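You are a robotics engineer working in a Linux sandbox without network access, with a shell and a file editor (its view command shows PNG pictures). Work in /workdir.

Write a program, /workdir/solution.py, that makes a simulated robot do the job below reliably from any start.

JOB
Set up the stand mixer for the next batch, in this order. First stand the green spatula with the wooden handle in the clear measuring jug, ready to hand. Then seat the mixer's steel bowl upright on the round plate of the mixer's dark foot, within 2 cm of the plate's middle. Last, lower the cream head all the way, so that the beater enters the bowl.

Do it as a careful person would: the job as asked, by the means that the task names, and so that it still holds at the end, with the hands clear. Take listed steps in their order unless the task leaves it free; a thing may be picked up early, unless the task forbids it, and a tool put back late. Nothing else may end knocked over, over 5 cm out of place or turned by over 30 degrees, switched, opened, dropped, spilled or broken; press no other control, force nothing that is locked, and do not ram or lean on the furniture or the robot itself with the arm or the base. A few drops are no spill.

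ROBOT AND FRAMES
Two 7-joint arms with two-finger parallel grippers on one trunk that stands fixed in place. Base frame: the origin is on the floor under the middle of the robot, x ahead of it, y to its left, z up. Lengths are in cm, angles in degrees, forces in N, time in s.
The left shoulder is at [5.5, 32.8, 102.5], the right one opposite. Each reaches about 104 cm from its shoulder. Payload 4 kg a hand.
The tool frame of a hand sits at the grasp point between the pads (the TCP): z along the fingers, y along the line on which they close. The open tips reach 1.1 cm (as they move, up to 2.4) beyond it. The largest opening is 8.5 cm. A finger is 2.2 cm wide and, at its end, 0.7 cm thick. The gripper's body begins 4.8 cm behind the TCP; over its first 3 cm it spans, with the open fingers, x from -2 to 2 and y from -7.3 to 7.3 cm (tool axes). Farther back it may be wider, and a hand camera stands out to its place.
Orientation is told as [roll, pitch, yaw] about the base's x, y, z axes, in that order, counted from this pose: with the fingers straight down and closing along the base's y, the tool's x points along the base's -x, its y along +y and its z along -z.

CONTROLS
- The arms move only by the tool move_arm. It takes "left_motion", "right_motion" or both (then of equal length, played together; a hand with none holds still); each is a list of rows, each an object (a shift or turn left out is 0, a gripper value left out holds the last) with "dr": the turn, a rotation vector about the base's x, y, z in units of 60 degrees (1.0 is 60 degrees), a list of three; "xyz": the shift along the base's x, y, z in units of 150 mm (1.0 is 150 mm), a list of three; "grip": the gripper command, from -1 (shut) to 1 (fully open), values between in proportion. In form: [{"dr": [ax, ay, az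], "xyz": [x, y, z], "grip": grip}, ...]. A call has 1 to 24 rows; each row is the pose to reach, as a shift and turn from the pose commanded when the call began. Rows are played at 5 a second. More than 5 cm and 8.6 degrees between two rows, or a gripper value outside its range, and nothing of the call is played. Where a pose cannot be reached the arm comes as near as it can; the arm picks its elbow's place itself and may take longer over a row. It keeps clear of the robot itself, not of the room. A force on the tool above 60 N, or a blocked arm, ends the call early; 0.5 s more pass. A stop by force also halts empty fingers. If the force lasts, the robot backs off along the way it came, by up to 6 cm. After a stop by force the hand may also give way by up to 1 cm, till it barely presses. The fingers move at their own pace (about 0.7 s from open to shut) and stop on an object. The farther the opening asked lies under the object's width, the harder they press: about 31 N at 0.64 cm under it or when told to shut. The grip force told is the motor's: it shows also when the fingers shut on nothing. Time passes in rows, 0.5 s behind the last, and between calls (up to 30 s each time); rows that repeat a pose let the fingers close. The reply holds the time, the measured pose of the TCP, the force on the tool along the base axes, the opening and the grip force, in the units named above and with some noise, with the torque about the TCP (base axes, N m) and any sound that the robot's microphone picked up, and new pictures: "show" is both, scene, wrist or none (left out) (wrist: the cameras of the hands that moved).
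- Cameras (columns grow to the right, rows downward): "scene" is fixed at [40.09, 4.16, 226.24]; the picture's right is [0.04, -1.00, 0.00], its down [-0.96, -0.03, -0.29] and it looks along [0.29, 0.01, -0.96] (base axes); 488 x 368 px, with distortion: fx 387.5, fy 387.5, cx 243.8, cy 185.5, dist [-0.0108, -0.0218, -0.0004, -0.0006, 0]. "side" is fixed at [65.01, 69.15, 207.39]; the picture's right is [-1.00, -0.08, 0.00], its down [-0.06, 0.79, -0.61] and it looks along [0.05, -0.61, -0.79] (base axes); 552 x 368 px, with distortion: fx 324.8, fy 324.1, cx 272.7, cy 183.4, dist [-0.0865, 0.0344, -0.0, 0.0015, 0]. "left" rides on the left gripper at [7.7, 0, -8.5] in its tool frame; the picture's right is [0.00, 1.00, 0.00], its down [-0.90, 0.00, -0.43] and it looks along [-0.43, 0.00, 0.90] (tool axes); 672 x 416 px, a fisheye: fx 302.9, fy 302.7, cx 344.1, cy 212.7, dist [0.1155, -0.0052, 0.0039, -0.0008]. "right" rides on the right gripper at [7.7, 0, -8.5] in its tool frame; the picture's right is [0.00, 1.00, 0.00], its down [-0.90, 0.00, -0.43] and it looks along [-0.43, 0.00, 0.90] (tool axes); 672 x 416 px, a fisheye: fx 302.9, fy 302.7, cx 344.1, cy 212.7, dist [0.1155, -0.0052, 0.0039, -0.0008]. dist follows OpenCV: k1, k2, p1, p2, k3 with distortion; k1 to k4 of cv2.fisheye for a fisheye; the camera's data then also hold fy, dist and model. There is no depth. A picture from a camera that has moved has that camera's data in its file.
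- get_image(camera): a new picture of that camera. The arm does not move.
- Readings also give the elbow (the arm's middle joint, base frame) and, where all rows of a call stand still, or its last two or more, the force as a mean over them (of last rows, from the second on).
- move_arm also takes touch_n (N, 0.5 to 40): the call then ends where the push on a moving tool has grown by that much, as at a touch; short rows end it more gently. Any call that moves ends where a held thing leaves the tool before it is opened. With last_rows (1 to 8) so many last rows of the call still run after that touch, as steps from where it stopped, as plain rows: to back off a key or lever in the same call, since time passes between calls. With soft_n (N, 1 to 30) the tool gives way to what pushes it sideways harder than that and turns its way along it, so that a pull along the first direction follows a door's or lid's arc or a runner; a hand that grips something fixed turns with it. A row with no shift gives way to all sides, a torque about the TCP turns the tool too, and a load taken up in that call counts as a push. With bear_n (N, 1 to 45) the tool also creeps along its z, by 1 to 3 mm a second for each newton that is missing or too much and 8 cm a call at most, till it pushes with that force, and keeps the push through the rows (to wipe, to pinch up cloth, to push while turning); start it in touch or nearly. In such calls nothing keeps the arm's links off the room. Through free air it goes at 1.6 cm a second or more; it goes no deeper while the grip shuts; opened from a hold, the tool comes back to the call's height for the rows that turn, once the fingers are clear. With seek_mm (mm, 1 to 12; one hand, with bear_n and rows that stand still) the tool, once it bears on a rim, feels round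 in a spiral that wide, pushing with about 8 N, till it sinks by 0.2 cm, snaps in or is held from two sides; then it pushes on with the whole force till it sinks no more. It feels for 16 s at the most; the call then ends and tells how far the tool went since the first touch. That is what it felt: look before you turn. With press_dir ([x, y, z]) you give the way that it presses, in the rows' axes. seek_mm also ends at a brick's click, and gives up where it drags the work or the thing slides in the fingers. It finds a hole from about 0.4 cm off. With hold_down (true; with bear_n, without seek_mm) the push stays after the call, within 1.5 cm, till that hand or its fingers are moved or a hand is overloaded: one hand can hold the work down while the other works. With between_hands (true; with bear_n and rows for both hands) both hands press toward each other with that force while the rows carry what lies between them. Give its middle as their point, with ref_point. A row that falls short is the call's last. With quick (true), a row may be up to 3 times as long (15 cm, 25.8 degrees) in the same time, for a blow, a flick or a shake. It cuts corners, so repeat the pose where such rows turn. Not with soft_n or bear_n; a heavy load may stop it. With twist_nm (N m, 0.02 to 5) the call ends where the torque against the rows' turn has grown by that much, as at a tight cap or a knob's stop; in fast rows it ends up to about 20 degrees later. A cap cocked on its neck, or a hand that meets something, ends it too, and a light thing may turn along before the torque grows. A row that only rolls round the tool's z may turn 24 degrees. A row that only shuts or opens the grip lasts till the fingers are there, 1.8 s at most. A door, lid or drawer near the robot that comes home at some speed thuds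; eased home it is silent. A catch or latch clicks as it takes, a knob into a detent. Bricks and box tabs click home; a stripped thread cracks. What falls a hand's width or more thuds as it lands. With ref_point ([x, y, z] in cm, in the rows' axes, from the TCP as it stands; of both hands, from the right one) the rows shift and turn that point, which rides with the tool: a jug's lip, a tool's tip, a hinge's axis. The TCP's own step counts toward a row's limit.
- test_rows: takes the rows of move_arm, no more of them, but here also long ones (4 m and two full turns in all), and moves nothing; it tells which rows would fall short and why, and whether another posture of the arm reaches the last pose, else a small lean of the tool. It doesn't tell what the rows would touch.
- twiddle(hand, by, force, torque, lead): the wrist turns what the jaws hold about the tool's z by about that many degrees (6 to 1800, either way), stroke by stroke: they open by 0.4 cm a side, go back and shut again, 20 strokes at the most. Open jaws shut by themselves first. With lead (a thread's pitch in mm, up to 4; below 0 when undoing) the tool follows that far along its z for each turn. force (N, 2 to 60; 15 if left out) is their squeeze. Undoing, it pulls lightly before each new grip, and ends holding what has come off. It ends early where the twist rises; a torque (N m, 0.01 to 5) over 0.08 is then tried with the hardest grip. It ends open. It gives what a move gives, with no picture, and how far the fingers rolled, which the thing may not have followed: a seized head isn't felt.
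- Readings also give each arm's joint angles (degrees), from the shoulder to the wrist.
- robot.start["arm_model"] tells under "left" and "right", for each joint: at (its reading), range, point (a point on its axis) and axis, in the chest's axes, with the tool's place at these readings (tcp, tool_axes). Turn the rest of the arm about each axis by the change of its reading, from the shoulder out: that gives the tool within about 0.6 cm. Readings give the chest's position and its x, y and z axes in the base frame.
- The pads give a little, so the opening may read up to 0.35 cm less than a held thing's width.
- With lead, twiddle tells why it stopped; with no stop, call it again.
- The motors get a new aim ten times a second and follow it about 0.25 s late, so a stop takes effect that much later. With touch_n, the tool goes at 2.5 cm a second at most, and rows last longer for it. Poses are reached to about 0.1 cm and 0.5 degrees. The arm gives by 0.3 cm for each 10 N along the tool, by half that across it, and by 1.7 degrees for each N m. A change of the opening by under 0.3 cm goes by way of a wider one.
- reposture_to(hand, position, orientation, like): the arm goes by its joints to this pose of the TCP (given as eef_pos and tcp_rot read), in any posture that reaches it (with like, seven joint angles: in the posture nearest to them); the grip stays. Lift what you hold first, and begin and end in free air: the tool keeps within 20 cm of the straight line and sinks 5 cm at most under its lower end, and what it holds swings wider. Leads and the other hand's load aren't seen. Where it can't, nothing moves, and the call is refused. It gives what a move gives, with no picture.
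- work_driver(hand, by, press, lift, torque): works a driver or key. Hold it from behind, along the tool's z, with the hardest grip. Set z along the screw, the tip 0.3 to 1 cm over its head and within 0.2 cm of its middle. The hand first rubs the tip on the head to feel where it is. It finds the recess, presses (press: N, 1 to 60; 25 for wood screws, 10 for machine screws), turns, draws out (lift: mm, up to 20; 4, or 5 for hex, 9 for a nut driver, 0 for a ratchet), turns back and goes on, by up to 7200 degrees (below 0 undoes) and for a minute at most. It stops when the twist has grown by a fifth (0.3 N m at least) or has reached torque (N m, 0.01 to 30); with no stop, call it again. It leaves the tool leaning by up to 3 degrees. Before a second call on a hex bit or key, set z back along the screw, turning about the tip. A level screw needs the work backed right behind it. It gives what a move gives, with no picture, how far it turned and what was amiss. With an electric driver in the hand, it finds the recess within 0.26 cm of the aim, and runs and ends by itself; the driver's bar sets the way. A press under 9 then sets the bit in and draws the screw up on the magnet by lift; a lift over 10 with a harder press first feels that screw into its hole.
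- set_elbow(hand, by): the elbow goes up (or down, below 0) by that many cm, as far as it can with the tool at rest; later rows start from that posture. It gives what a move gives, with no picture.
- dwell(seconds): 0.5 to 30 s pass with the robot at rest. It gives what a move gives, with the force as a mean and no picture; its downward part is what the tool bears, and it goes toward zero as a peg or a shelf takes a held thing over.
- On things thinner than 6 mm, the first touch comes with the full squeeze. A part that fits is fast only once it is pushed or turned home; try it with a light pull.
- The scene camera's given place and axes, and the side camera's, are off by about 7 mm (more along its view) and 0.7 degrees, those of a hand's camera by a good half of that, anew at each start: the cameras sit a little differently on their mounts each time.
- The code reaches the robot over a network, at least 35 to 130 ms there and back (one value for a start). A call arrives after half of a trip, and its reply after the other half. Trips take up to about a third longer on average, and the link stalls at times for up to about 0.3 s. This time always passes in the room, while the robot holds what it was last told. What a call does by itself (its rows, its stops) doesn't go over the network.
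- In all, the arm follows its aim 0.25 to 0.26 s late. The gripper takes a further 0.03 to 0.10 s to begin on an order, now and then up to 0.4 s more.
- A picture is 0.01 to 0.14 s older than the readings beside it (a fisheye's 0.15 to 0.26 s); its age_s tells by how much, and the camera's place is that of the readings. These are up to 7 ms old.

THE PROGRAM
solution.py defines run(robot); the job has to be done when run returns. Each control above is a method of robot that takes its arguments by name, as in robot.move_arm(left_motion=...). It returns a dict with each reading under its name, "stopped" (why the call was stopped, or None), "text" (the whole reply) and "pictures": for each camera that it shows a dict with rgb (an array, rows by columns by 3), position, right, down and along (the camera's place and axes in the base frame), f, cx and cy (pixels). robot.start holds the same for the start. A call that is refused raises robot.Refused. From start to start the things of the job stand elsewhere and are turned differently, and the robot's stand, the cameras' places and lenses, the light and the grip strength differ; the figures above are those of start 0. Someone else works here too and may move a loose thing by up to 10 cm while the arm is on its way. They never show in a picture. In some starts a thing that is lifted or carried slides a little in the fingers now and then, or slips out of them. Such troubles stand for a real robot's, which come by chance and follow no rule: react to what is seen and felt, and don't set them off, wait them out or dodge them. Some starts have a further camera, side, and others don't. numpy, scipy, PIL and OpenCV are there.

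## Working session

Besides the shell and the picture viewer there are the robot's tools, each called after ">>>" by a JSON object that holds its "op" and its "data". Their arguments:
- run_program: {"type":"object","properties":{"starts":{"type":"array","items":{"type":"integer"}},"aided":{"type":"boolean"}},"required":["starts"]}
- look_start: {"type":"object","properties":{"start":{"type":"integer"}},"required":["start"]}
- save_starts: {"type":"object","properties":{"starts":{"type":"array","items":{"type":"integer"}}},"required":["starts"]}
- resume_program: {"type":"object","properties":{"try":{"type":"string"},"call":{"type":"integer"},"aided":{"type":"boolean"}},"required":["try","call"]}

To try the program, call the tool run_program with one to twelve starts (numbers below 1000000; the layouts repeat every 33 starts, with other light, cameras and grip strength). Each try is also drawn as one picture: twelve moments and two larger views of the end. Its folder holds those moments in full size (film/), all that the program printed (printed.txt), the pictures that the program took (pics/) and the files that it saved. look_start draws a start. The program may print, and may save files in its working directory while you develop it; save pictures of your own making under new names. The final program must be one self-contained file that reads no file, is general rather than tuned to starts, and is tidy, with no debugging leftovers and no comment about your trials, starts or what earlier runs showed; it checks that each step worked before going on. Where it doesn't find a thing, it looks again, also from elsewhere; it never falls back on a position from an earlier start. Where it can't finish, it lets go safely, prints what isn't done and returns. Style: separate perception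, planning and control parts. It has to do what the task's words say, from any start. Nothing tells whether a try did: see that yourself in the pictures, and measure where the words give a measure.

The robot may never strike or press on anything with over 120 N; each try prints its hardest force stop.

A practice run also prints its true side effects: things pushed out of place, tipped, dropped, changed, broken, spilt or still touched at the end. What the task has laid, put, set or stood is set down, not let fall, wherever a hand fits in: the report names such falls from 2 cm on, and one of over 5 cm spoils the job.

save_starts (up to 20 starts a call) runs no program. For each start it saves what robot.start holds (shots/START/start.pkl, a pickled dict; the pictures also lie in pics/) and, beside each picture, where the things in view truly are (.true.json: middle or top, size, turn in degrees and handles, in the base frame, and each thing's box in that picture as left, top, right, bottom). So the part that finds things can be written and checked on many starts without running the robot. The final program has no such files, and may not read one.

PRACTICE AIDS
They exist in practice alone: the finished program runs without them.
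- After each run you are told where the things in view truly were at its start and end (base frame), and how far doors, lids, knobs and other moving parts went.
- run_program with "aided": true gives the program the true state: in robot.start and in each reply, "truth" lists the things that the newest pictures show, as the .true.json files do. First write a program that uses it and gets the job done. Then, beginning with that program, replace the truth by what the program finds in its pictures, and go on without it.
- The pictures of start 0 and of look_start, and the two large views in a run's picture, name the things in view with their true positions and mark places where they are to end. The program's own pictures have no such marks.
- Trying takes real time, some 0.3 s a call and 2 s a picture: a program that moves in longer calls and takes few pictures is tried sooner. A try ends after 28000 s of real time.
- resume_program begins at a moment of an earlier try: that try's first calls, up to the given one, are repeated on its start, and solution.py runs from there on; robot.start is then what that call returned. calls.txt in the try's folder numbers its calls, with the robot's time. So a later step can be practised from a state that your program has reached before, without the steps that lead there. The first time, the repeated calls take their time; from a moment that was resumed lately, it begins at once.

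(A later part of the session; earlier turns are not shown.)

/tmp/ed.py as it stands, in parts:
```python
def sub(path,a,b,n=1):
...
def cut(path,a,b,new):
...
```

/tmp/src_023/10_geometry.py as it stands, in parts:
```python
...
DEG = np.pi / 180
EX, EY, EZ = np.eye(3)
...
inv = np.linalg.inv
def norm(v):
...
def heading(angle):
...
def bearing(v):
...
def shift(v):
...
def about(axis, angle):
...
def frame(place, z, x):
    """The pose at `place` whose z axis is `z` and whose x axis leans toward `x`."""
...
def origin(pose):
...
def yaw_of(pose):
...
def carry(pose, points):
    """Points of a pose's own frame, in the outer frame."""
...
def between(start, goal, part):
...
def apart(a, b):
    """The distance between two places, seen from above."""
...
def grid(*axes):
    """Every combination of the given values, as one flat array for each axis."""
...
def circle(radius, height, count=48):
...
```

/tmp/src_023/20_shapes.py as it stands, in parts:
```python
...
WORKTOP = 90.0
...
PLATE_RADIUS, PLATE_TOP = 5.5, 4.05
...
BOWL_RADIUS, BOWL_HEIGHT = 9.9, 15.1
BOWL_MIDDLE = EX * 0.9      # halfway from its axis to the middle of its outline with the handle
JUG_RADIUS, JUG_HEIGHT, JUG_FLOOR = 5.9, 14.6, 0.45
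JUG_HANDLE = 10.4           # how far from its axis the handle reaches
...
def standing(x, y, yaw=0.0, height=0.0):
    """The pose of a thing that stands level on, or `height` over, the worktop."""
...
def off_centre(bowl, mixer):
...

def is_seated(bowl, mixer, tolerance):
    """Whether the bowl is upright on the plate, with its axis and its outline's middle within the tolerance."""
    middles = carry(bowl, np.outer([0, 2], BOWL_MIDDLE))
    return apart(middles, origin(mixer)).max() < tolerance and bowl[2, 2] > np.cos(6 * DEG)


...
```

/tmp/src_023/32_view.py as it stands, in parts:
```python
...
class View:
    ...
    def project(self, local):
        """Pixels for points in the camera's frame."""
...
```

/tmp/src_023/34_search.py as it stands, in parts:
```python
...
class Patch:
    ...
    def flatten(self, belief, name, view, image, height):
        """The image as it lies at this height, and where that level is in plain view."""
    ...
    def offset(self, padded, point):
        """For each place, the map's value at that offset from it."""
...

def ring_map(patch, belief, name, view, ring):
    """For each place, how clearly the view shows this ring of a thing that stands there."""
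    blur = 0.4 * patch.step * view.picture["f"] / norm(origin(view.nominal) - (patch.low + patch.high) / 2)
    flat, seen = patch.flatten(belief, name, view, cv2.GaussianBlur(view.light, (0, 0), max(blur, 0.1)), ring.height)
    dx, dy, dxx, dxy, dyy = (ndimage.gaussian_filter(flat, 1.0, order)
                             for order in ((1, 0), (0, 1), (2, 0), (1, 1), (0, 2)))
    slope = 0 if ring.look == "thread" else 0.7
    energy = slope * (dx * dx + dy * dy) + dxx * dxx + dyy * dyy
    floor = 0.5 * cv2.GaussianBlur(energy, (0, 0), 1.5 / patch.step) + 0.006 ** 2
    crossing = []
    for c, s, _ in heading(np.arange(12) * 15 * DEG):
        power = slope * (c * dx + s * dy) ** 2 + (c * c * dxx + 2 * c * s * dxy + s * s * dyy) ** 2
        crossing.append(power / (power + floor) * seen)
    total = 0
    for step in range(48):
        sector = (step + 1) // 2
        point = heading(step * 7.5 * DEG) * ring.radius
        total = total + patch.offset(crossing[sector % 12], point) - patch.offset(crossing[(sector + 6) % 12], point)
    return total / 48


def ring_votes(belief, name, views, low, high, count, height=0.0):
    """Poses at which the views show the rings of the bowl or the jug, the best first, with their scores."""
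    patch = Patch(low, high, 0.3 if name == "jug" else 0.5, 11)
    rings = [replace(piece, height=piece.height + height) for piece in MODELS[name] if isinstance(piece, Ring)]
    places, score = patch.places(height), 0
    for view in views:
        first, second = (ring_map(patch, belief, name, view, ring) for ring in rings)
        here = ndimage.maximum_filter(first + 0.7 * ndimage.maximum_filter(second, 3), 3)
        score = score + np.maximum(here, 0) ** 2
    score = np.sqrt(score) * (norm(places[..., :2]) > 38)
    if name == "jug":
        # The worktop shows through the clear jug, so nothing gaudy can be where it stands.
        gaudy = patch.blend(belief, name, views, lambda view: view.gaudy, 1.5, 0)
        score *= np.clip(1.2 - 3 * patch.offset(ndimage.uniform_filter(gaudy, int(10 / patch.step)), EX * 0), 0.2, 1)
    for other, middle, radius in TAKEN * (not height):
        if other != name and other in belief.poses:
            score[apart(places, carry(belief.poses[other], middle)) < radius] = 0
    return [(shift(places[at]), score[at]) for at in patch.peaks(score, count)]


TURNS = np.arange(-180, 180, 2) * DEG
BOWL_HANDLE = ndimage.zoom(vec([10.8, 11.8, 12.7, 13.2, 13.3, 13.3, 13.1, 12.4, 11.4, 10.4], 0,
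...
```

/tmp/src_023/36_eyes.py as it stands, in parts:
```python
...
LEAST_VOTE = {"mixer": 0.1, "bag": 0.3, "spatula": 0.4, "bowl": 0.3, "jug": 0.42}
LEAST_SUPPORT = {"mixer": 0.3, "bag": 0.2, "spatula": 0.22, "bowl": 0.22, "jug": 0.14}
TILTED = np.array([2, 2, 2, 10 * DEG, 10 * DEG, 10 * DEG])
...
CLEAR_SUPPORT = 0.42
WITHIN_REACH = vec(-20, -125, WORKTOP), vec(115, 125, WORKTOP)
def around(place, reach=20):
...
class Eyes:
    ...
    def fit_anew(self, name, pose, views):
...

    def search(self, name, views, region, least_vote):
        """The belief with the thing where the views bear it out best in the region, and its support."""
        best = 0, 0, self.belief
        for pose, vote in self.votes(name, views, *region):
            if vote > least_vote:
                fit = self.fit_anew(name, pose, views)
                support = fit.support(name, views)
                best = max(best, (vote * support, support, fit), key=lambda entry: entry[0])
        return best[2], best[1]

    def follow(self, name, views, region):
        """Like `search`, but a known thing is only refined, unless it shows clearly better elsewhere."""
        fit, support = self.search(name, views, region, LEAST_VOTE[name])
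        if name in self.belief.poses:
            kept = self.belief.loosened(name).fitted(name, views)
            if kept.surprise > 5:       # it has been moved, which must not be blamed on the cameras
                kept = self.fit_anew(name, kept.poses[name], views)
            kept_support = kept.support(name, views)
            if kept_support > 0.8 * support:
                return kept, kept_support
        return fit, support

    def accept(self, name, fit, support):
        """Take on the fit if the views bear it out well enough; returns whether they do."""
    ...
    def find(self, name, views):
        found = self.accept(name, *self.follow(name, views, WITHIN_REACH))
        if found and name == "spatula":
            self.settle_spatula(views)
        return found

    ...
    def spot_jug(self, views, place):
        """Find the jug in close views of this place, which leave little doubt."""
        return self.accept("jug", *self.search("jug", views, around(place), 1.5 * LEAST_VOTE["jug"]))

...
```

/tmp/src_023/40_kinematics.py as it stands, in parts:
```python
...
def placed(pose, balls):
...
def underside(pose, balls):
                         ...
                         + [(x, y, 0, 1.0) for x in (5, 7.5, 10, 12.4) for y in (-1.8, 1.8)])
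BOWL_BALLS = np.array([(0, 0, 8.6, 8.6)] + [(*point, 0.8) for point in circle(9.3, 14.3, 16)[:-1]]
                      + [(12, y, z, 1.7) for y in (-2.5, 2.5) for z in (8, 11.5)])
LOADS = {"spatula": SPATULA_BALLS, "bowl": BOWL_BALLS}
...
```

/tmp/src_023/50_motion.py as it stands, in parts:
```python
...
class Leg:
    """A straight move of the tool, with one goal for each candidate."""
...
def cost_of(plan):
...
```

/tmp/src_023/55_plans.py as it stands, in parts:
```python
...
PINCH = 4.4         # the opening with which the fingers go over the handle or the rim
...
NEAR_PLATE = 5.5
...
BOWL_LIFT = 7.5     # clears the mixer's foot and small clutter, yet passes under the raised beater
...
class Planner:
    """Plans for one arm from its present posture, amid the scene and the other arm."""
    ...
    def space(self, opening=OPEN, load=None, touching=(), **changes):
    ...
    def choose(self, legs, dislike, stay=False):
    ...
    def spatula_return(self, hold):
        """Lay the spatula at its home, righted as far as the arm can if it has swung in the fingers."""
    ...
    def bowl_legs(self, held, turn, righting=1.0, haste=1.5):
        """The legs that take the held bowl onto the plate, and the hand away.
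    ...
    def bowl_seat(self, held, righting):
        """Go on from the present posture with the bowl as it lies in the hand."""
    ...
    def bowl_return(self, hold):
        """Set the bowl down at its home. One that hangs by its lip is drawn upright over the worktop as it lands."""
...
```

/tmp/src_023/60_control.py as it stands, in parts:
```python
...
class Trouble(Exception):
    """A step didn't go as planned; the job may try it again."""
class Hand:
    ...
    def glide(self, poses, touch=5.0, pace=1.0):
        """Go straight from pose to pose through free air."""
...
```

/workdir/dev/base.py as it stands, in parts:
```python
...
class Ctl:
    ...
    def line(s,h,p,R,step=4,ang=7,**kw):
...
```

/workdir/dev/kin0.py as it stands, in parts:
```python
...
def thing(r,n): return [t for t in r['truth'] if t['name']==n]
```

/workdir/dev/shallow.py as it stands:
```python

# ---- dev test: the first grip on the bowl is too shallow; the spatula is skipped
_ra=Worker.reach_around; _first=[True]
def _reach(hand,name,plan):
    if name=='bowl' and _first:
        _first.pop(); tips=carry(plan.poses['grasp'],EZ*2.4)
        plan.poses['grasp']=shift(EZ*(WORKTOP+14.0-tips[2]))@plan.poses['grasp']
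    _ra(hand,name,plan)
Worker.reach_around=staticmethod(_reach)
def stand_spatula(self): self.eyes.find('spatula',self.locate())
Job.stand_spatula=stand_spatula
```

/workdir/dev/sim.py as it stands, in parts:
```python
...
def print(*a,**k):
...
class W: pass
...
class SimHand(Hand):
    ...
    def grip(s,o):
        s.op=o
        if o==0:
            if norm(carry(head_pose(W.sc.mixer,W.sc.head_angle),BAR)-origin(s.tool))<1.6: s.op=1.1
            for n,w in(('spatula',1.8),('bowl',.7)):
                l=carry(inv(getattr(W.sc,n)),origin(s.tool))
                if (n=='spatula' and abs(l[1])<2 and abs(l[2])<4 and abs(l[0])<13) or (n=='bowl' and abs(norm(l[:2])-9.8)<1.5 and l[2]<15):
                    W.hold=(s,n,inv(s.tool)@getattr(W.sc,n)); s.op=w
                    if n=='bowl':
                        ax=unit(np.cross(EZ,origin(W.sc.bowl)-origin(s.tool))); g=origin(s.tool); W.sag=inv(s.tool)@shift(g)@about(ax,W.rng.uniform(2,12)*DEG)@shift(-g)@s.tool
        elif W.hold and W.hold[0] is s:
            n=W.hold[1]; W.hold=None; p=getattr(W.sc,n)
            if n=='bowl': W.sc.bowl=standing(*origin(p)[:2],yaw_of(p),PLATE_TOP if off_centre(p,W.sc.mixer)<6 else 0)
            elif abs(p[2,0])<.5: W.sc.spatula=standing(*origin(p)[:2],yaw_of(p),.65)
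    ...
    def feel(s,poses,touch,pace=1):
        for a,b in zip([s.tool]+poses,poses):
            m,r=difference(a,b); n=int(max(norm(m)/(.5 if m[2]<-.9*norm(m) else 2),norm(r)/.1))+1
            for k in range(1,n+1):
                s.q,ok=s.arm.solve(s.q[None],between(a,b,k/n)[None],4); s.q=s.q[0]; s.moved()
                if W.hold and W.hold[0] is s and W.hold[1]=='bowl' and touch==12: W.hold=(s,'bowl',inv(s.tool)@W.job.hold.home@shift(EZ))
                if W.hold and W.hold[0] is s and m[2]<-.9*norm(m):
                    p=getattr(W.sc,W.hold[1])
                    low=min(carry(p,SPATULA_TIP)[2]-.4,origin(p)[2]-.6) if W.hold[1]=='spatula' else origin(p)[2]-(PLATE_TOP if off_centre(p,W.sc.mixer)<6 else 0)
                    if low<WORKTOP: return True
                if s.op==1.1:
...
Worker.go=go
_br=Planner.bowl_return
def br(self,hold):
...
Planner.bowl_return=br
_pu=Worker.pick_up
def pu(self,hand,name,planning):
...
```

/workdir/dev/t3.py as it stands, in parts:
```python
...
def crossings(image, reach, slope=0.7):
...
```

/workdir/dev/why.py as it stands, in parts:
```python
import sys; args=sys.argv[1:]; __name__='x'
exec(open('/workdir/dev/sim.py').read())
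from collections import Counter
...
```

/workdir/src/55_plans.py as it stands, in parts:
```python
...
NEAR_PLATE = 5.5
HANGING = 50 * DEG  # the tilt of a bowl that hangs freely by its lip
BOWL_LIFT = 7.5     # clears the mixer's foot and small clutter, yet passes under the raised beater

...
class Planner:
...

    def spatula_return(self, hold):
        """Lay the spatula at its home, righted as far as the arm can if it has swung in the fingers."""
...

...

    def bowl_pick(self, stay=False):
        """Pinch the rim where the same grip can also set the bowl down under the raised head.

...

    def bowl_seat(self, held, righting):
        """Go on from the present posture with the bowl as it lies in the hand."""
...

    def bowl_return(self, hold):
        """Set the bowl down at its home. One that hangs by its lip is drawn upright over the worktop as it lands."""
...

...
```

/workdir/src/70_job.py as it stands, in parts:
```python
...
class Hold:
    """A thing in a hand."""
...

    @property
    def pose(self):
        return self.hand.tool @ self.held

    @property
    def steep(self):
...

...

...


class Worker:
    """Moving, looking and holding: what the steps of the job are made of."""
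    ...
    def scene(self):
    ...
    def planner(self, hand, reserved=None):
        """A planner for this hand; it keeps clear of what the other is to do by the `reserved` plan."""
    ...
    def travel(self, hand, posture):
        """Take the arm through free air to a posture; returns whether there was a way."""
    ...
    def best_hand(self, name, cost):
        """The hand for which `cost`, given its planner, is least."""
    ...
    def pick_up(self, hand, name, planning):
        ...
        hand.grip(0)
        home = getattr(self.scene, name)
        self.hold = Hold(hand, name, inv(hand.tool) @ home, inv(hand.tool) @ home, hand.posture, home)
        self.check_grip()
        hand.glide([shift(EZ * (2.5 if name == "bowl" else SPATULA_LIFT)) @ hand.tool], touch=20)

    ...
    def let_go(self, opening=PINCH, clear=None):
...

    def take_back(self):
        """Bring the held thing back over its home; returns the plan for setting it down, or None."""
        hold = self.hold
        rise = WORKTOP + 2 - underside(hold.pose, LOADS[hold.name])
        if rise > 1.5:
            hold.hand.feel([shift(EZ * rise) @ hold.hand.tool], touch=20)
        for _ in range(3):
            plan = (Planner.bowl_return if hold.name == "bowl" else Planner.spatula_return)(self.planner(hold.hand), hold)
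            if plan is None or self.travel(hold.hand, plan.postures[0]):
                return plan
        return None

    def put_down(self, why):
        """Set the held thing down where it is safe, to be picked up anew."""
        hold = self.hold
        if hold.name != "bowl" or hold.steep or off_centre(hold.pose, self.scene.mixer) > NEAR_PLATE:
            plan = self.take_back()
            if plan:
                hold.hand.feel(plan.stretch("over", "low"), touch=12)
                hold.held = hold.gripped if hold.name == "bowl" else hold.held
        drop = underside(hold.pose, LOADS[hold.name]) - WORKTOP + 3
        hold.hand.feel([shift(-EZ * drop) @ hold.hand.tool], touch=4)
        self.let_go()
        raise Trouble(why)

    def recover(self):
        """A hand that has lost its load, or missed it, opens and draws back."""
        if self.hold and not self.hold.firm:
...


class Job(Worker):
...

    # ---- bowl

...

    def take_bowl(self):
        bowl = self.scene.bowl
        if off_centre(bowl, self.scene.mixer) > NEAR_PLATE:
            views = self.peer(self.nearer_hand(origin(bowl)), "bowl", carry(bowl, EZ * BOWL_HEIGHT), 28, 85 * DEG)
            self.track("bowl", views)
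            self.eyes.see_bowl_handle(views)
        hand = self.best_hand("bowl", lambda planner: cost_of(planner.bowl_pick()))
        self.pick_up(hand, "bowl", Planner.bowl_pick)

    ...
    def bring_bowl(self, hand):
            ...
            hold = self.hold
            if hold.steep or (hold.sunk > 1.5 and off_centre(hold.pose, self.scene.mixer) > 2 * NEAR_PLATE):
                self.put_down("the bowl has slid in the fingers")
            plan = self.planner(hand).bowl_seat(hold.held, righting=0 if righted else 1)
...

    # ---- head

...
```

```bash
cd /workdir; python3 - <<'E'
exec(open('/tmp/ed.py').read())
p='src/20_shapes.py'
sub(p,'''JUG_RADIUS, JUG_HEIGHT, JUG_FLOOR =''','''BELLY = EZ * 8.6            # the middle of its round lower part
PROPPED = 42 * DEG          # its tilt when it has tipped and rests on its handle
HANGING = 50 * DEG          # its tilt when it hangs freely by its lip
JUG_RADIUS, JUG_HEIGHT, JUG_FLOOR =''')
sub(p,'''def is_seated(''','''def leans(bowl):
    return bowl[2, 2] < np.cos(15 * DEG)


def righted(bowl):
    """The pose of the bowl after it has rocked upright on its belly."""
    return shift(carry(bowl, BELLY)) @ about(EZ, yaw_of(bowl)) @ shift(-BELLY)


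def is_seated(''')

p='src/34_search.py'
cut(p,'def ring_map(','def ring_votes(','''def crossings(image, spread, edges=0.7):
    """For twelve directions, from -1 to 1: how clearly a line or an edge lies across it at each pixel."""
    dx, dy, dxx, dxy, dyy = (ndimage.gaussian_filter(image, 1.0, order)
                             for order in ((1, 0), (0, 1), (2, 0), (1, 1), (0, 2)))
    energy = edges * (dx * dx + dy * dy) + dxx * dxx + dyy * dyy
    power = np.array([edges * (c * dx + s * dy) ** 2 + (c * c * dxx + 2 * c * s * dxy + s * s * dyy) ** 2
                      for c, s, _ in heading(np.arange(12) * 15 * DEG)], np.float32)
    clear = power / (power + 0.5 * cv2.GaussianBlur(energy, (0, 0), spread) + 0.006 ** 2)
    return clear - np.roll(clear, 6, 0)


def ring_map(patch, belief, name, view, ring):
    """For each place, how clearly the view shows this ring of a thing that stands there."""
    blur = 0.4 * patch.step * view.picture["f"] / norm(origin(view.nominal) - (patch.low + patch.high) / 2)
    flat, seen = patch.flatten(belief, name, view, cv2.GaussianBlur(view.light, (0, 0), max(blur, 0.1)), ring.height)
    lines = crossings(flat, 1.5 / patch.step, 0 if ring.look == "thread" else 0.7) * seen
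    return sum(patch.offset(lines[(step + 1) // 2 % 12], heading(step * 7.5 * DEG) * ring.radius)
               for step in range(48)) / 48


''')
sub(p,'''TURNS = np.arange''','''def propped_votes(belief, views, middle, count):
    """Poses around this place at which the views show the rim of a tipped bowl, the best first."""
    x, y, way = grid(*[np.arange(-27, 28, 1.5)] * 2, np.arange(0, 360, 15) * DEG)
    poses = standing(middle[0] + x, middle[1] + y, way, 0.6) @ shift(BELLY) @ about(EY, PROPPED) @ shift(-BELLY)
    rims, score = carry(poses, circle(BOWL_RADIUS, BOWL_HEIGHT, 32)), 0
    for view in views:
        eye = belief.eye(view)
        pixels, scale = view.project(carry(inv(eye), rims)), view.picture["f"] / norm(origin(eye) - middle)
        slack, wide = (np.array([1, 1, 1]) + np.array([0, 2, 2]) * int(reach * scale) for reach in (0.75, 4))
        lines = ndimage.maximum_filter(crossings(view.light, 1.5 * scale) * view.free, slack)
        lines = (lines - ndimage.uniform_filter(lines, wide)) * view.free
        sector = np.round(-bearing(np.gradient(pixels, axis=1)) / (15 * DEG)).astype(int) % 12
        column, row = np.moveaxis(pixels.round().clip(0, np.array(view.free.shape[::-1]) - 1).astype(int), -1, 0)
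        score = score + lines[sector, row, column].mean(1)
    votes = []
    for _ in range(count):
        votes.append((poses[score.argmax()], score.max()))
        score[norm(rims.mean(1) - rims[score.argmax()].mean(0)) < 4] = 0
    return votes


TURNS = np.arange''')

p='src/36_eyes.py'
sub(p,'"spatula": 0.22, "bowl": 0.22,','"spatula": 0.22, "bowl": 0.29,')
cut(p,'    def search(self','    def follow(','''    def best_fit(self, name, views, votes, least_vote=0.0):
        """The belief with the thing at that one of the voted poses which the views bear out best, and its support."""
        best = 0, 0, self.belief
        for pose, vote in votes:
            if vote > least_vote:
                fit = self.fit_anew(name, pose, views)
                support = fit.support(name, views)
                best = max(best, (vote * support, support, fit), key=lambda entry: entry[0])
        return best[2], best[1]

''')
sub(p,'''        """Like `search`, but a known thing is only refined, unless it shows clearly better elsewhere."""
        fit, support = self.search(name, views, region, LEAST_VOTE[name])''','''        """Search the region for the thing. One that is known is only refined, unless it shows better elsewhere."""
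        fit, support = self.best_fit(name, views, self.votes(name, views, *region), LEAST_VOTE[name])''')
sub(p,'''        found = self.accept(name, *self.follow(name, views, WITHIN_REACH))
''','''        fits = [self.follow(name, views, WITHIN_REACH)]
        if name == "bowl" and name in self.belief.poses and fits[0][1] < CLEAR_SUPPORT:
            votes = propped_votes(self.belief, views, origin(self.belief.poses[name]), 6)
            fits.append(self.best_fit(name, views, votes))
        found = self.accept(name, *max(fits, key=lambda fit: fit[1]))
''')
sub(p,'''        return self.accept("jug", *self.search("jug", views, around(place), 1.5 * LEAST_VOTE["jug"]))''','''        votes = self.votes("jug", views, *around(place))
        return self.accept("jug", *self.best_fit("jug", views, votes, 1.5 * LEAST_VOTE["jug"]))''')

p='src/40_kinematics.py'
sub(p,'[(0, 0, 8.6, 8.6)]','[(*BELLY, BELLY[2])]')

p='src/55_plans.py'
sub(p,'''HANGING = 50 * DEG  # the tilt of a bowl that hangs freely by its lip\n''','')
cut(p,'    def spatula_return(','    # ---- bowl','')
cut(p,'    def bowl_pick(','    def bowl_seat(','''    def rim_pinch(self, spot, tilt, flip):
        """The legs that bring the fingers around the rim, the bowl's pose in the tool frame, and their dislike.

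        The steeper the fingers stand, the deeper they reach and the better they bear the bowl."""
        bowl, tangent = self.scene.bowl, heading(spot + np.pi / 2) * flip[:, None]
        along = tangent * np.sin(tilt)[:, None] - np.outer(np.cos(tilt), EZ)
        depth = 5.3 * np.cos(tilt) - 2 * np.abs(np.sin(tilt)) - 0.25     # the palm stays just off the rim
        pads = heading(spot) * (BOWL_RADIUS - 0.1) + np.outer(BOWL_HEIGHT - depth, EZ)
        held = inv(frame(pads - 0.5 * along, along, tangent))
        legs = [Leg("above", bowl @ shift(EZ * 3) @ inv(held) @ shift(-EZ * 5), self.space(PINCH)),
                Leg("grasp", bowl @ inv(held), self.space(PINCH, touching=("bowl",)), 3)]
        return legs, held, 1.6 * np.maximum(3.9 - depth, 0) ** 2

    def bowl_pick(self, stay=False):
        """Pinch the rim aslant, so that the same grip can set the bowl down under the raised beater."""
        spot, tilt, flip, turn = grid(np.arange(45, 316, 15) * DEG, np.radians([-30, 30, -37, 37, -45, 45]),
                                      [-1, 1], np.arange(-160, 161, 20) * DEG)
        legs, held, dislike = self.rim_pinch(spot, tilt, flip)
        return self.choose(legs + self.bowl_legs(held, turn), dislike + 0.8 * np.abs(turn), stay)

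    def bowl_raise(self, stay=False):
        """Pinch the rim of a tipped bowl, best where it is highest, so that the hand can turn it upright."""
        spot, tilt, flip = grid(np.arange(0, 360, 15) * DEG, np.radians([-40, -30, -20, 20, 30, 40]), [-1, 1])
        legs, held, dislike = self.rim_pinch(spot, tilt, flip)
        upright = shift(EZ * 2.5) @ righted(self.scene.bowl) @ inv(held)
        legs += [Leg("upright", upright, self.space(0.6, bowl=None), 4),
                 Leg("clear", upright @ shift(-EZ * 5), self.space(PINCH, bowl=None))]
        return self.choose(legs, dislike + 3 - 4 * heading(spot) @ self.scene.bowl[2, :3], stay)

''')
cut(p,'    def bowl_return(','    # ---- head','''    # ---- either of them

    def put_back(self, hold, stay=False):
        """Set the held thing down at its home. A spatula that has swung in the fingers is righted as far as may be."""
        balls, share = LOADS[hold.name], np.linspace(1 if hold.name == "spatula" else 0, 0, 6)
        load = placed(hold.held, balls)
        tool = between(hold.home @ inv(hold.gripped), hold.home @ inv(hold.held), share[:, None])
        tool = shift(carry(hold.home, balls[0, :3]) - carry(tool, load[0, :3])) @ tool
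        down = shift(np.outer(underside(hold.home, balls) - underside(tool, load) + 1, EZ)) @ tool
        height = np.clip(underside(hold.pose, balls) - underside(down, load), 2, BOWL_LIFT)
        over, low = (self.space(hold.hand.opening, load, touching, **{hold.name: None})
                     for touching in (("worktop",), ("worktop", "foot")))
        return self.choose([Leg("over", shift(np.outer(height, EZ)) @ down, over), Leg("low", down, low)],
                           10 * (share[0] - share), stay)

''')

p='src/70_job.py'
sub(p,'''    @property
    def steep(self):
        return self.pose[2, 2] < np.cos(15 * DEG)

''','')
sub(p,'''        home = getattr(self.scene, name)
        self.hold = Hold(hand, name, inv(hand.tool) @ home, inv(hand.tool) @ home, hand.posture, home)
''','''        pose = getattr(self.scene, name)
        held = inv(hand.tool) @ pose
        self.hold = Hold(hand, name, held, held, hand.posture, righted(pose) if name == "bowl" else pose)
''')
cut(p,'    def take_back(','    def recover(','''    def take_back(self):
        """Bring the held thing back over its home, straight if may be; returns the plan for the rest, or None."""
        hold, hand = self.hold, self.hold.hand
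        plan = self.planner(hand).put_back(hold, stay=True)
        if plan:
            hand.glide([plan.poses["over"]], touch=None, pace=0.5)
            return plan
        rise = WORKTOP + 2 - underside(hold.pose, LOADS[hold.name])
        if rise > 1.5:
            hand.feel([shift(EZ * rise) @ hand.tool], touch=20)
        for _ in range(3):
            plan = self.planner(hand).put_back(hold)
            if plan is None or self.travel(hand, plan.postures[0]):
                return plan
        return None

    def put_down(self, why):
        """Set the held thing down where it is safe, to be picked up anew."""
        hold = self.hold
        if hold.name != "bowl" or leans(hold.pose) or off_centre(hold.pose, self.scene.mixer) > NEAR_PLATE:
            self.take_back()
        drop = underside(hold.pose, LOADS[hold.name]) - WORKTOP + 3
        hold.hand.feel([shift(-EZ * drop) @ hold.hand.tool], touch=4)
        self.let_go()
        raise Trouble(why)

''')
sub(p,'''        """Bring the held thing back over its home, straight if may be; returns the plan for the rest, or None."""''','''        """Bring the held thing back over its home, if there is a way; best along a straight line."""''')
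sub(p,'''            hand.glide([plan.poses["over"]], touch=None, pace=0.5)
            return plan
''','''            hand.glide([plan.poses["over"]], touch=None, pace=0.5)
            return
''')
sub(p,'''            if plan is None or self.travel(hand, plan.postures[0]):
                return plan
        return None
''','''            if plan is None or self.travel(hand, plan.postures[0]):
                return
''')
sub(p,'''        bowl = self.scene.bowl
        if off_centre(bowl, self.scene.mixer) > NEAR_PLATE:
''','''        bowl = self.scene.bowl
        if leans(bowl):
            hand = self.best_hand("bowl", lambda planner: cost_of(planner.bowl_raise()))
            self.pick_up(hand, "bowl", Planner.bowl_raise)
            self.put_down("the bowl had tipped and was stood up again")
        if off_centre(bowl, self.scene.mixer) > NEAR_PLATE:
''')
sub(p,'''            if hold.steep or (hold.sunk > 1.5 and off_centre(hold.pose, self.scene.mixer) > 2 * NEAR_PLATE):
''','''            nearer_home = apart(origin(hold.pose), origin(hold.home)) < off_centre(hold.pose, self.scene.mixer)
            if leans(hold.pose) or (hold.sunk > 1.5 and nearer_home):
''')
E
grep -n "steep\|HANGING\|_return" src/*.py dev/sim.py
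python3 - <<'E'
exec(open('/tmp/ed.py').read())
p='/workdir/dev/sim.py'
cut(p,'_br=Planner.bowl_return','_pu=Worker','''_br=Planner.put_back
def br(self,hold,stay=False):
    p=_br(self,hold,stay)
    print('# back',hold.name,'straight' if stay else 'route',p and round(p.cost,1),end=' '); return p
Planner.put_back=br
''')
sub(p,'''                if W.hold and W.hold[0] is s and W.hold[1]=='bowl' and touch==12: W.hold=(s,'bowl',inv(s.tool)@W.job.hold.home@shift(EZ))\n''','')
sub(p,'''else origin(p)[2]-(PLATE_TOP if off_centre(p,W.sc.mixer)<6 else 0)''','''else underside(p,BOWL_BALLS)-(PLATE_TOP if off_centre(p,W.sc.mixer)<6 else 0)''')
sub(p,'''            if n=='bowl': W.sc.bowl=standing(*origin(p)[:2],yaw_of(p),PLATE_TOP if off_centre(p,W.sc.mixer)<6 else 0)''','''            if n=='bowl' and p[2,2]<.9:
                W.sc.bowl=standing(*carry(p,BELLY)[:2],W.rng.uniform(0,7),.6)@shift(BELLY)@about(EY,PROPPED)@shift(-BELLY); print('# PROPPED',end=' ')
            elif n=='bowl': W.sc.bowl=standing(*carry(p,BELLY)[:2],yaw_of(p),PLATE_TOP if off_centre(p,W.sc.mixer)<6 else 0)''')
E
dev/simall.sh h 100
```

```text
src/20_shapes.py:22:HANGING = 50 * DEG          # its tilt when it hangs freely by its lip
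src/55_plans.py:205:        The steeper the fingers stand, the deeper they reach and the better they bear the bowl."""
src/70_job.py:198:                    hold.held = inv(hold.hand.tool) @ slipped(hold.pose, hold.hand.tool, -EZ * 3, -EX * HANGING / DEG)
dev/sim.py:101:_br=Planner.bowl_return
dev/sim.py:105:Planner.bowl_return=br
 1 # seed 100 None None # left tilt 30 # HANG at 33 # back bowl straight None # back bowl route None # PROPPED Trouble: the bowl has slid in the fingers.
 1 # left tilt 30 # back bowl straight 5.2 Trouble: the bowl had tipped and was stood up again.
 1 # left tilt 37 #  hops 78 16s
 1 # seed 102 None None # left tilt 30 # HANG at 35 # back bowl straight 2.4 # PROPPED Trouble: the bowl has slid in the fingers.
 1 # left tilt 20 # back bowl straight 3.9 Trouble: the bowl had tipped and was stood up again.
 1 # left tilt 37 #  hops 80 15s
 1 # seed 104 None None # left tilt 30 # HANG at 33 # back bowl straight 3.4 # PROPPED Trouble: the bowl has slid in the fingers.
 1 # left tilt 30 # back bowl straight 4.6 Trouble: the bowl had tipped and was stood up again.
 1 # left tilt 37 #  hops 76 15s
 1 # seed 106 None None # left tilt 30 # HANG at 28 # back bowl straight 4.5 # PROPPED Trouble: the left hand fell short of its goal.
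 5 Trouble: neither hand can get at the bowl.
 1 Not done: seat the bowl on the plate; lower the head
 1 #  hops 49 6s
 1 # seed 108 None None # left tilt 30 # HANG at 27 # back bowl straight 3.2 # PROPPED Trouble: the bowl has slid in the fingers.
 1 # left tilt 20 # back bowl straight 4.2 Trouble: the bowl had tipped and was stood up again.
 1 # left tilt 30 #  hops 77 16s
 1 # seed 110 None None # right tilt 30 # HANG at 56 # back bowl straight 0.0 # PROPPED Trouble: the bowl has slid in the fingers.
 1 # right tilt 20 # back bowl straight 4.6 Trouble: the bowl had tipped and was stood up again.
 1 # right tilt 30 #  hops 69 16s
 1 # seed 112 None None # left tilt 37 # HANG at 35 # back bowl straight 0.6 # PROPPED Trouble: the bowl has slid in the fingers.
 5 Trouble: neither hand can get at the bowl.
 1 Not done: seat the bowl on the plate; lower the head
 1 #  hops 55 8s
 1 # seed 114 None None # left tilt 37 # HANG at 18 # back bowl straight 3.6 # PROPPED Trouble: the bowl has slid in the fingers.
 1 # left tilt 30 # back bowl straight 5.3 Trouble: the bowl had tipped and was stood up again.
 1 # left tilt 37 #  hops 69 14s
 1 # seed 116 None None # left tilt 30 # HANG at 37 # back bowl straight 3.1 # PROPPED Trouble: the bowl has slid in the fingers.
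 1 # left tilt 20 # back bowl straight 4.9 Trouble: the bowl had tipped and was stood up again.
 1 # left tilt 37 #  hops 69 18s
 1 # seed 118 None None # left tilt 30 # HANG at 36 # back bowl straight 2.7 # PROPPED Trouble: the bowl has slid in the fingers.
 1 # left tilt 20 # back bowl straight 4.4 Trouble: the bowl had tipped and was stood up again.
 1 # left tilt 30 #  hops 93 17s
 1 # seed 120 None None # left tilt 30 # HANG at 38 # back bowl straight 1.3 # PROPPED Trouble: the bowl has slid in the fingers.
 1 # left tilt 20 # back bowl straight 4.0 Trouble: the bowl had tipped and was stood up again.
 1 # left tilt 30 #  hops 68 13s
 1 # seed 122 None None #   go failed left ['lower_spatula', 'watch_jug', 'peer'] plan 11.1 Trouble: the left arm can't get to where it is needed.
 1 #   go failed left ['lower_spatula', 'watch_jug', 'peer'] plan 12.9 Trouble: the left arm can't get to where it is needed.
 1 # left tilt 30 # HANG at 26 # back bowl straight 4.4 # PROPPED Trouble: the bowl has slid in the fingers.
 1 # left tilt 20 # back bowl straight 5.0 Trouble: the bowl had tipped and was stood up again.
 1 # left tilt 37 #  hops 73 30s
 1 # seed 101 None None # left tilt 30 # HANG at 20 # back bowl straight None # back bowl route 0.1 # PROPPED Trouble: the bowl has slid in the fingers.
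 5 Trouble: neither hand can get at the bowl.
 1 Not done: seat the bowl on the plate; lower the head
 1 #  hops 43 10s
 1 # seed 103 None None # left tilt 30 # HANG at 30 # back bowl straight None # back bowl route 1.1 # PROPPED Trouble: the bowl has slid in the fingers.
 1 # left tilt 30 # back bowl straight 5.1 Trouble: the bowl had tipped and was stood up again.
 1 # left tilt 37 #  hops 74 14s
 1 # seed 105 None None # left tilt 30 # HANG at 30 # back bowl straight None # back bowl route None # PROPPED Trouble: the bowl has slid in the fingers.
 1 # left tilt 40 # back bowl straight None # back bowl route 0.3 Trouble: the bowl had tipped and was stood up again.
 1 # left tilt 30 #  hops 80 11s
 1 # seed 107 None None # left tilt 30 # HANG at 45 # back bowl straight 0.9 # PROPPED Trouble: the bowl has slid in the fingers.
 1 # left tilt 20 # back bowl straight 4.0 Trouble: the bowl had tipped and was stood up again.
 1 # left tilt 30 #  hops 76 16s
 1 # seed 109 None None # left tilt 30 # HANG at 42 # back bowl straight 2.4 # PROPPED Trouble: the bowl has slid in the fingers.
 1 # left tilt 40 # back bowl straight 4.5 Trouble: the bowl had tipped and was stood up again.
 1 # left tilt 30 #  hops 78 15s
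 1 # seed 111 None None # left tilt 30 # HANG at 20 # back bowl straight 5.1 # PROPPED Trouble: the bowl has slid in the fingers.
 1 # left tilt 20 # back bowl straight 3.9 Trouble: the bowl had tipped and was stood up again.
 1 # left tilt 30 #  hops 91 16s
 1 # seed 113 None None # left tilt 30 # HANG at 34 # back bowl straight 3.1 # PROPPED Trouble: the bowl has slid in the fingers.
 1 # left tilt 20 # back bowl straight 5.0 Trouble: the bowl had tipped and was stood up again.
 1 # left tilt 37 #  hops 74 13s
 1 # seed 115 None None # left tilt 30 # HANG at 36 # back bowl straight 2.9 # PROPPED Trouble: the bowl has slid in the fingers.
 1 # left tilt 20 # back bowl straight 4.1 Trouble: the bowl had tipped and was stood up again.
 1 # left tilt 37 #  hops 81 15s
 1 # seed 117 None None # left tilt 30 # HANG at 44 # back bowl straight 1.8 # PROPPED Trouble: the bowl has slid in the fingers.
 1 # left tilt 20 # back bowl straight 3.9 Trouble: the bowl had tipped and was stood up again.
 1 # left tilt 37 #  hops 68 13s
 1 # seed 119 None None # left tilt 30 # HANG at 23 # back bowl straight None # back bowl route 0.3 # PROPPED Trouble: the bowl has slid in the fingers.
 1 # left tilt 20 # back bowl straight 4.1 Trouble: the bowl had tipped and was stood up again.
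 1 # left tilt 37 #  hops 83 15s
 1 # seed 121 None None # left tilt 30 # HANG at 46 # back bowl straight 2.0 # PROPPED Trouble: the bowl has slid in the fingers.
 1 # left tilt 20 # back bowl straight 4.7 Trouble: the bowl had tipped and was stood up again.
 1 # left tilt 37 #  hops 75 14s
```

```bash
cd /workdir; python3 - <<'E'
exec(open('/tmp/ed.py').read())
p='src/55_plans.py'
sub(p,'np.radians([-40, -30, -20, 20, 30, 40]), [-1, 1])','np.arange(-56, 57, 14) * DEG, [-1, 1])')
E
OMP_NUM_THREADS=1 python3 dev/sim.py h 106 112 101 | uniq -c | cut -c6-200
cat >> dev/shallow.py <<'E'
_pu=Worker.pick_up; _lift=[True]
def _pick(self,hand,name,planning):
    _pu(self,hand,name,planning)
    if name=='bowl' and _lift:
        _lift.pop(); hand.glide([shift(EZ*8)@hand.tool],touch=None)
Worker.pick_up=_pick
ATTEMPTS=7
E
dev/build.sh log dev/shallow.py
```

```text
 1 # seed 106 None None # left tilt 30 # HANG at 28 # back bowl straight 4.5 # PROPPED Trouble: the left hand fell short of its goal.
 1 # left tilt 56 # back bowl straight 4.0 Trouble: the bowl had tipped and was stood up again.
 1 # left tilt 30 #  hops 70 15s
 1 # seed 112 None None # left tilt 37 # HANG at 35 # back bowl straight 0.6 # PROPPED Trouble: the bowl has slid in the fingers.
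 1 # left tilt 56 # back bowl straight 4.3 Trouble: the bowl had tipped and was stood up again.
 1 # left tilt 37 #  hops 82 13s
 1 # seed 101 None None # left tilt 30 # HANG at 20 # back bowl straight None # back bowl route 0.1 # PROPPED Trouble: the bowl has slid in the fingers.
 1 # left tilt 56 # back bowl straight 4.2 Trouble: the bowl had tipped and was stood up again.
 1 # left tilt 30 #  hops 70 17s
2434 solution.py
```

>>> {"op": "run_program", "data": {"starts": [40,78,43,34], "aided": true}}

```text
start 40: the program ran to its end; ended at 349 s after 257 calls; force stops 0; side effects: none; picture: runs/025_start40/film.png
truly, at the start (base frame, cm): silicone spatula middle [49.3, -3.7, 90.6], turned 77.0 degrees; jug top [57.5, -27.7, 90.4], turned -166.0 degrees; mixer bowl middle [74.4, 34.0, 97.5], turned 0.0 degrees; stand mixer middle [74.2, 1.3, 101.2], turned 1.0 degrees; stand mixer head middle [73.9, 10.9, 126.2], turned to 49.9 degrees (shut 0.0, open 50.0); measuring jug middle [56.1, -28.0, 97.2], turned -166.0 degrees
truly, at the end (base frame, cm): silicone spatula middle [49.3, -3.7, 90.6], turned 77.0 degrees; jug top [57.5, -27.7, 90.4], turned -166.0 degrees; mixer bowl middle [75.3, -5.8, 101.6], turned -23.0 degrees; stand mixer middle [74.2, 1.3, 101.2], turned 2.0 degrees; stand mixer head middle [74.1, 2.4, 118.6], turned to -0.0 degrees (shut 0.0, open 50.0); measuring jug middle [56.1, -28.0, 97.2], turned -166.0 degrees
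truly, parts that move: stand mixer head turns from 0 (shut) to 50 (open) degrees: 49.9 at the start, -0 to 49.9 on the way, -0 at the end; stand mixer speed dial turns from 0 (shut) to 120 (open) degrees: 0 at the start, 0 to 0 on the way, 0 at the end; stand mixer beater turns from 0 (shut) to 180 (open) degrees: 0 at the start, 0 to 0 on the way, 0 at the end; dial turns from 0 (shut) to 355 (open) degrees: 0 at the start, 0 to 0 on the way, 0 at the end
Trouble: the bowl has slid in the fingers.
Trouble: the bowl has slid in the fingers.
Trouble: the bowl had tipped and was stood up again.
Done: the spatula stands in the jug, the bowl is on the plate and the head is down.
== end call 257 t=348 cpu=72 pictures 133

start 78: the program ran to its end; ended at 392 s after 286 calls; force stops 0; side effects: none; picture: runs/025_start78/film.png
truly, at the start (base frame, cm): silicone spatula middle [58.6, -8.1, 90.6], turned -75.0 degrees; jug top [71.6, -34.3, 90.4], turned -143.0 degrees; mixer bowl middle [65.6, 30.1, 97.5], turned 0.0 degrees; stand mixer middle [83.0, -1.6, 101.2], turned -5.0 degrees; stand mixer head middle [83.8, 8.0, 126.2], turned to 49.9 degrees (shut 0.0, open 50.0); measuring jug middle [70.4, -35.2, 97.2], turned -143.0 degrees
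truly, at the end (base frame, cm): silicone spatula middle [58.6, -8.1, 90.6], turned -75.0 degrees; jug top [71.6, -34.3, 90.4], turned -143.0 degrees; mixer bowl middle [83.2, -8.2, 101.6], turned 3.0 degrees; stand mixer middle [83.0, -1.6, 101.2], turned -5.0 degrees; stand mixer head middle [83.1, -0.5, 118.6], turned to -0.0 degrees (shut 0.0, open 50.0)
truly, parts that move: stand mixer head turns from 0 (shut) to 50 (open) degrees: 49.9 at the start, -0 to 49.9 on the way, -0 at the end; dial turns from 0 (shut) to 355 (open) degrees: 0 at the start, 0 to 0 on the way, 0 at the end; stand mixer beater turns from 0 (shut) to 180 (open) degrees: 0 at the start, 0 to 0 on the way, 0 at the end; stand mixer speed dial turns from 0 (shut) to 120 (open) degrees: 0 at the start, 0 to 0 on the way, 0 at the end
Trouble: the bowl can't be brought to the plate with this grip.
Trouble: the bowl is no longer where it was.
Trouble: the bowl is no longer where it was.
Trouble: the bowl is no longer where it was.
Trouble: the bowl is no longer where it was.
Done: the spatula stands in the jug, the bowl is on the plate and the head is down.
== end call 286 t=391 cpu=80 pictures 144

start 43: the program ran to its end; ended at 276 s after 199 calls; force stops 0; side effects: none; picture: runs/025_start43/film.png
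truly, at the start (base frame, cm): silicone spatula middle [15.2, -59.3, 90.6], turned -130.0 degrees; jug top [41.2, -88.2, 90.4], turned 36.0 degrees; mixer bowl middle [62.5, -22.9, 97.5], turned -45.0 degrees; stand mixer middle [66.4, -64.3, 101.2], turned -53.0 degrees; stand mixer head middle [74.0, -58.4, 126.2], turned to 49.9 degrees (shut 0.0, open 50.0); measuring jug middle [42.4, -87.3, 97.2], turned 36.0 degrees; paper bread bag middle [23.1, -103.7, 104.5]; stand mixer beater middle [60.5, -68.8, 122.4], turned to 0.0 degrees (shut 0.0, open 180.0)
truly, at the end (base frame, cm): silicone spatula middle [15.2, -59.3, 90.6], turned -130.0 degrees; jug top [41.2, -88.2, 90.4], turned 36.0 degrees; mixer bowl middle [61.4, -69.5, 101.6], turned -54.0 degrees; stand mixer middle [66.4, -64.3, 101.2], turned -53.0 degrees; stand mixer head middle [67.2, -63.6, 118.6], turned to -0.0 degrees (shut 0.0, open 50.0); stand mixer beater middle [60.8, -68.5, 103.1], turned to 0.0 degrees (shut 0.0, open 180.0)
truly, parts that move: stand mixer head turns from 0 (shut) to 50 (open) degrees: 49.9 at the start, -0 to 49.9 on the way, -0 at the end; stand mixer beater turns from 0 (shut) to 180 (open) degrees: 0 at the start, 0 to 0 on the way, 0 at the end; dial turns from 0 (shut) to 355 (open) degrees: 0 at the start, 0 to 0 on the way, 0 at the end
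Trouble: the bowl has slid in the fingers.
Trouble: the bowl had tipped and was stood up again.
Done: the spatula stands in the jug, the bowl is on the plate and the head is down.
== end call 199 t=276 cpu=60 pictures 103

start 34: the program ran to its end; ended at 172 s after 129 calls; force stops 0; side effects: none; picture: runs/025_start34/film.png
truly, at the start (base frame, cm): silicone spatula middle [52.0, -15.5, 90.6], turned 92.0 degrees; jug top [80.7, -21.7, 90.4], turned 3.0 degrees; mixer bowl middle [66.5, 27.0, 97.5], turned 0.0 degrees; stand mixer middle [79.7, 0.0, 101.2], turned -90.0 degrees; stand mixer head middle [89.3, 0.0, 126.2], turned to 50.0 degrees (shut 0.0, open 50.0); dial middle [64.7, 61.0, 94.8], turned to 0.0 degrees (shut 0.0, open 355.0); kitchen timer middle [64.7, 61.0, 91.7], turned -90.0 degrees
truly, at the end (base frame, cm): silicone spatula middle [52.0, -15.5, 90.6], turned 92.0 degrees; jug top [80.7, -21.7, 90.4], turned 3.0 degrees; mixer bowl middle [73.3, 0.9, 101.6], turned 50.0 degrees; stand mixer middle [79.7, 0.0, 101.2], turned -90.0 degrees; stand mixer head middle [80.8, 0.0, 118.6], turned to -0.0 degrees (shut 0.0, open 50.0)
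truly, parts that move: stand mixer head turns from 0 (shut) to 50 (open) degrees: 50 at the start, -0 to 50 on the way, -0 at the end; dial turns from 0 (shut) to 355 (open) degrees: 0 at the start, 0 to 0 on the way, 0 at the end; stand mixer beater turns from 0 (shut) to 180 (open) degrees: 0 at the start, -0.4 to 0 on the way, -0.4 at the end; stand mixer speed dial turns from 0 (shut) to 120 (open) degrees: 0 at the start, 0 to 0 on the way, 0 at the end
Done: the spatula stands in the jug, the bowl is on the plate and the head is down.
== end call 129 t=172 cpu=41 pictures 72
```

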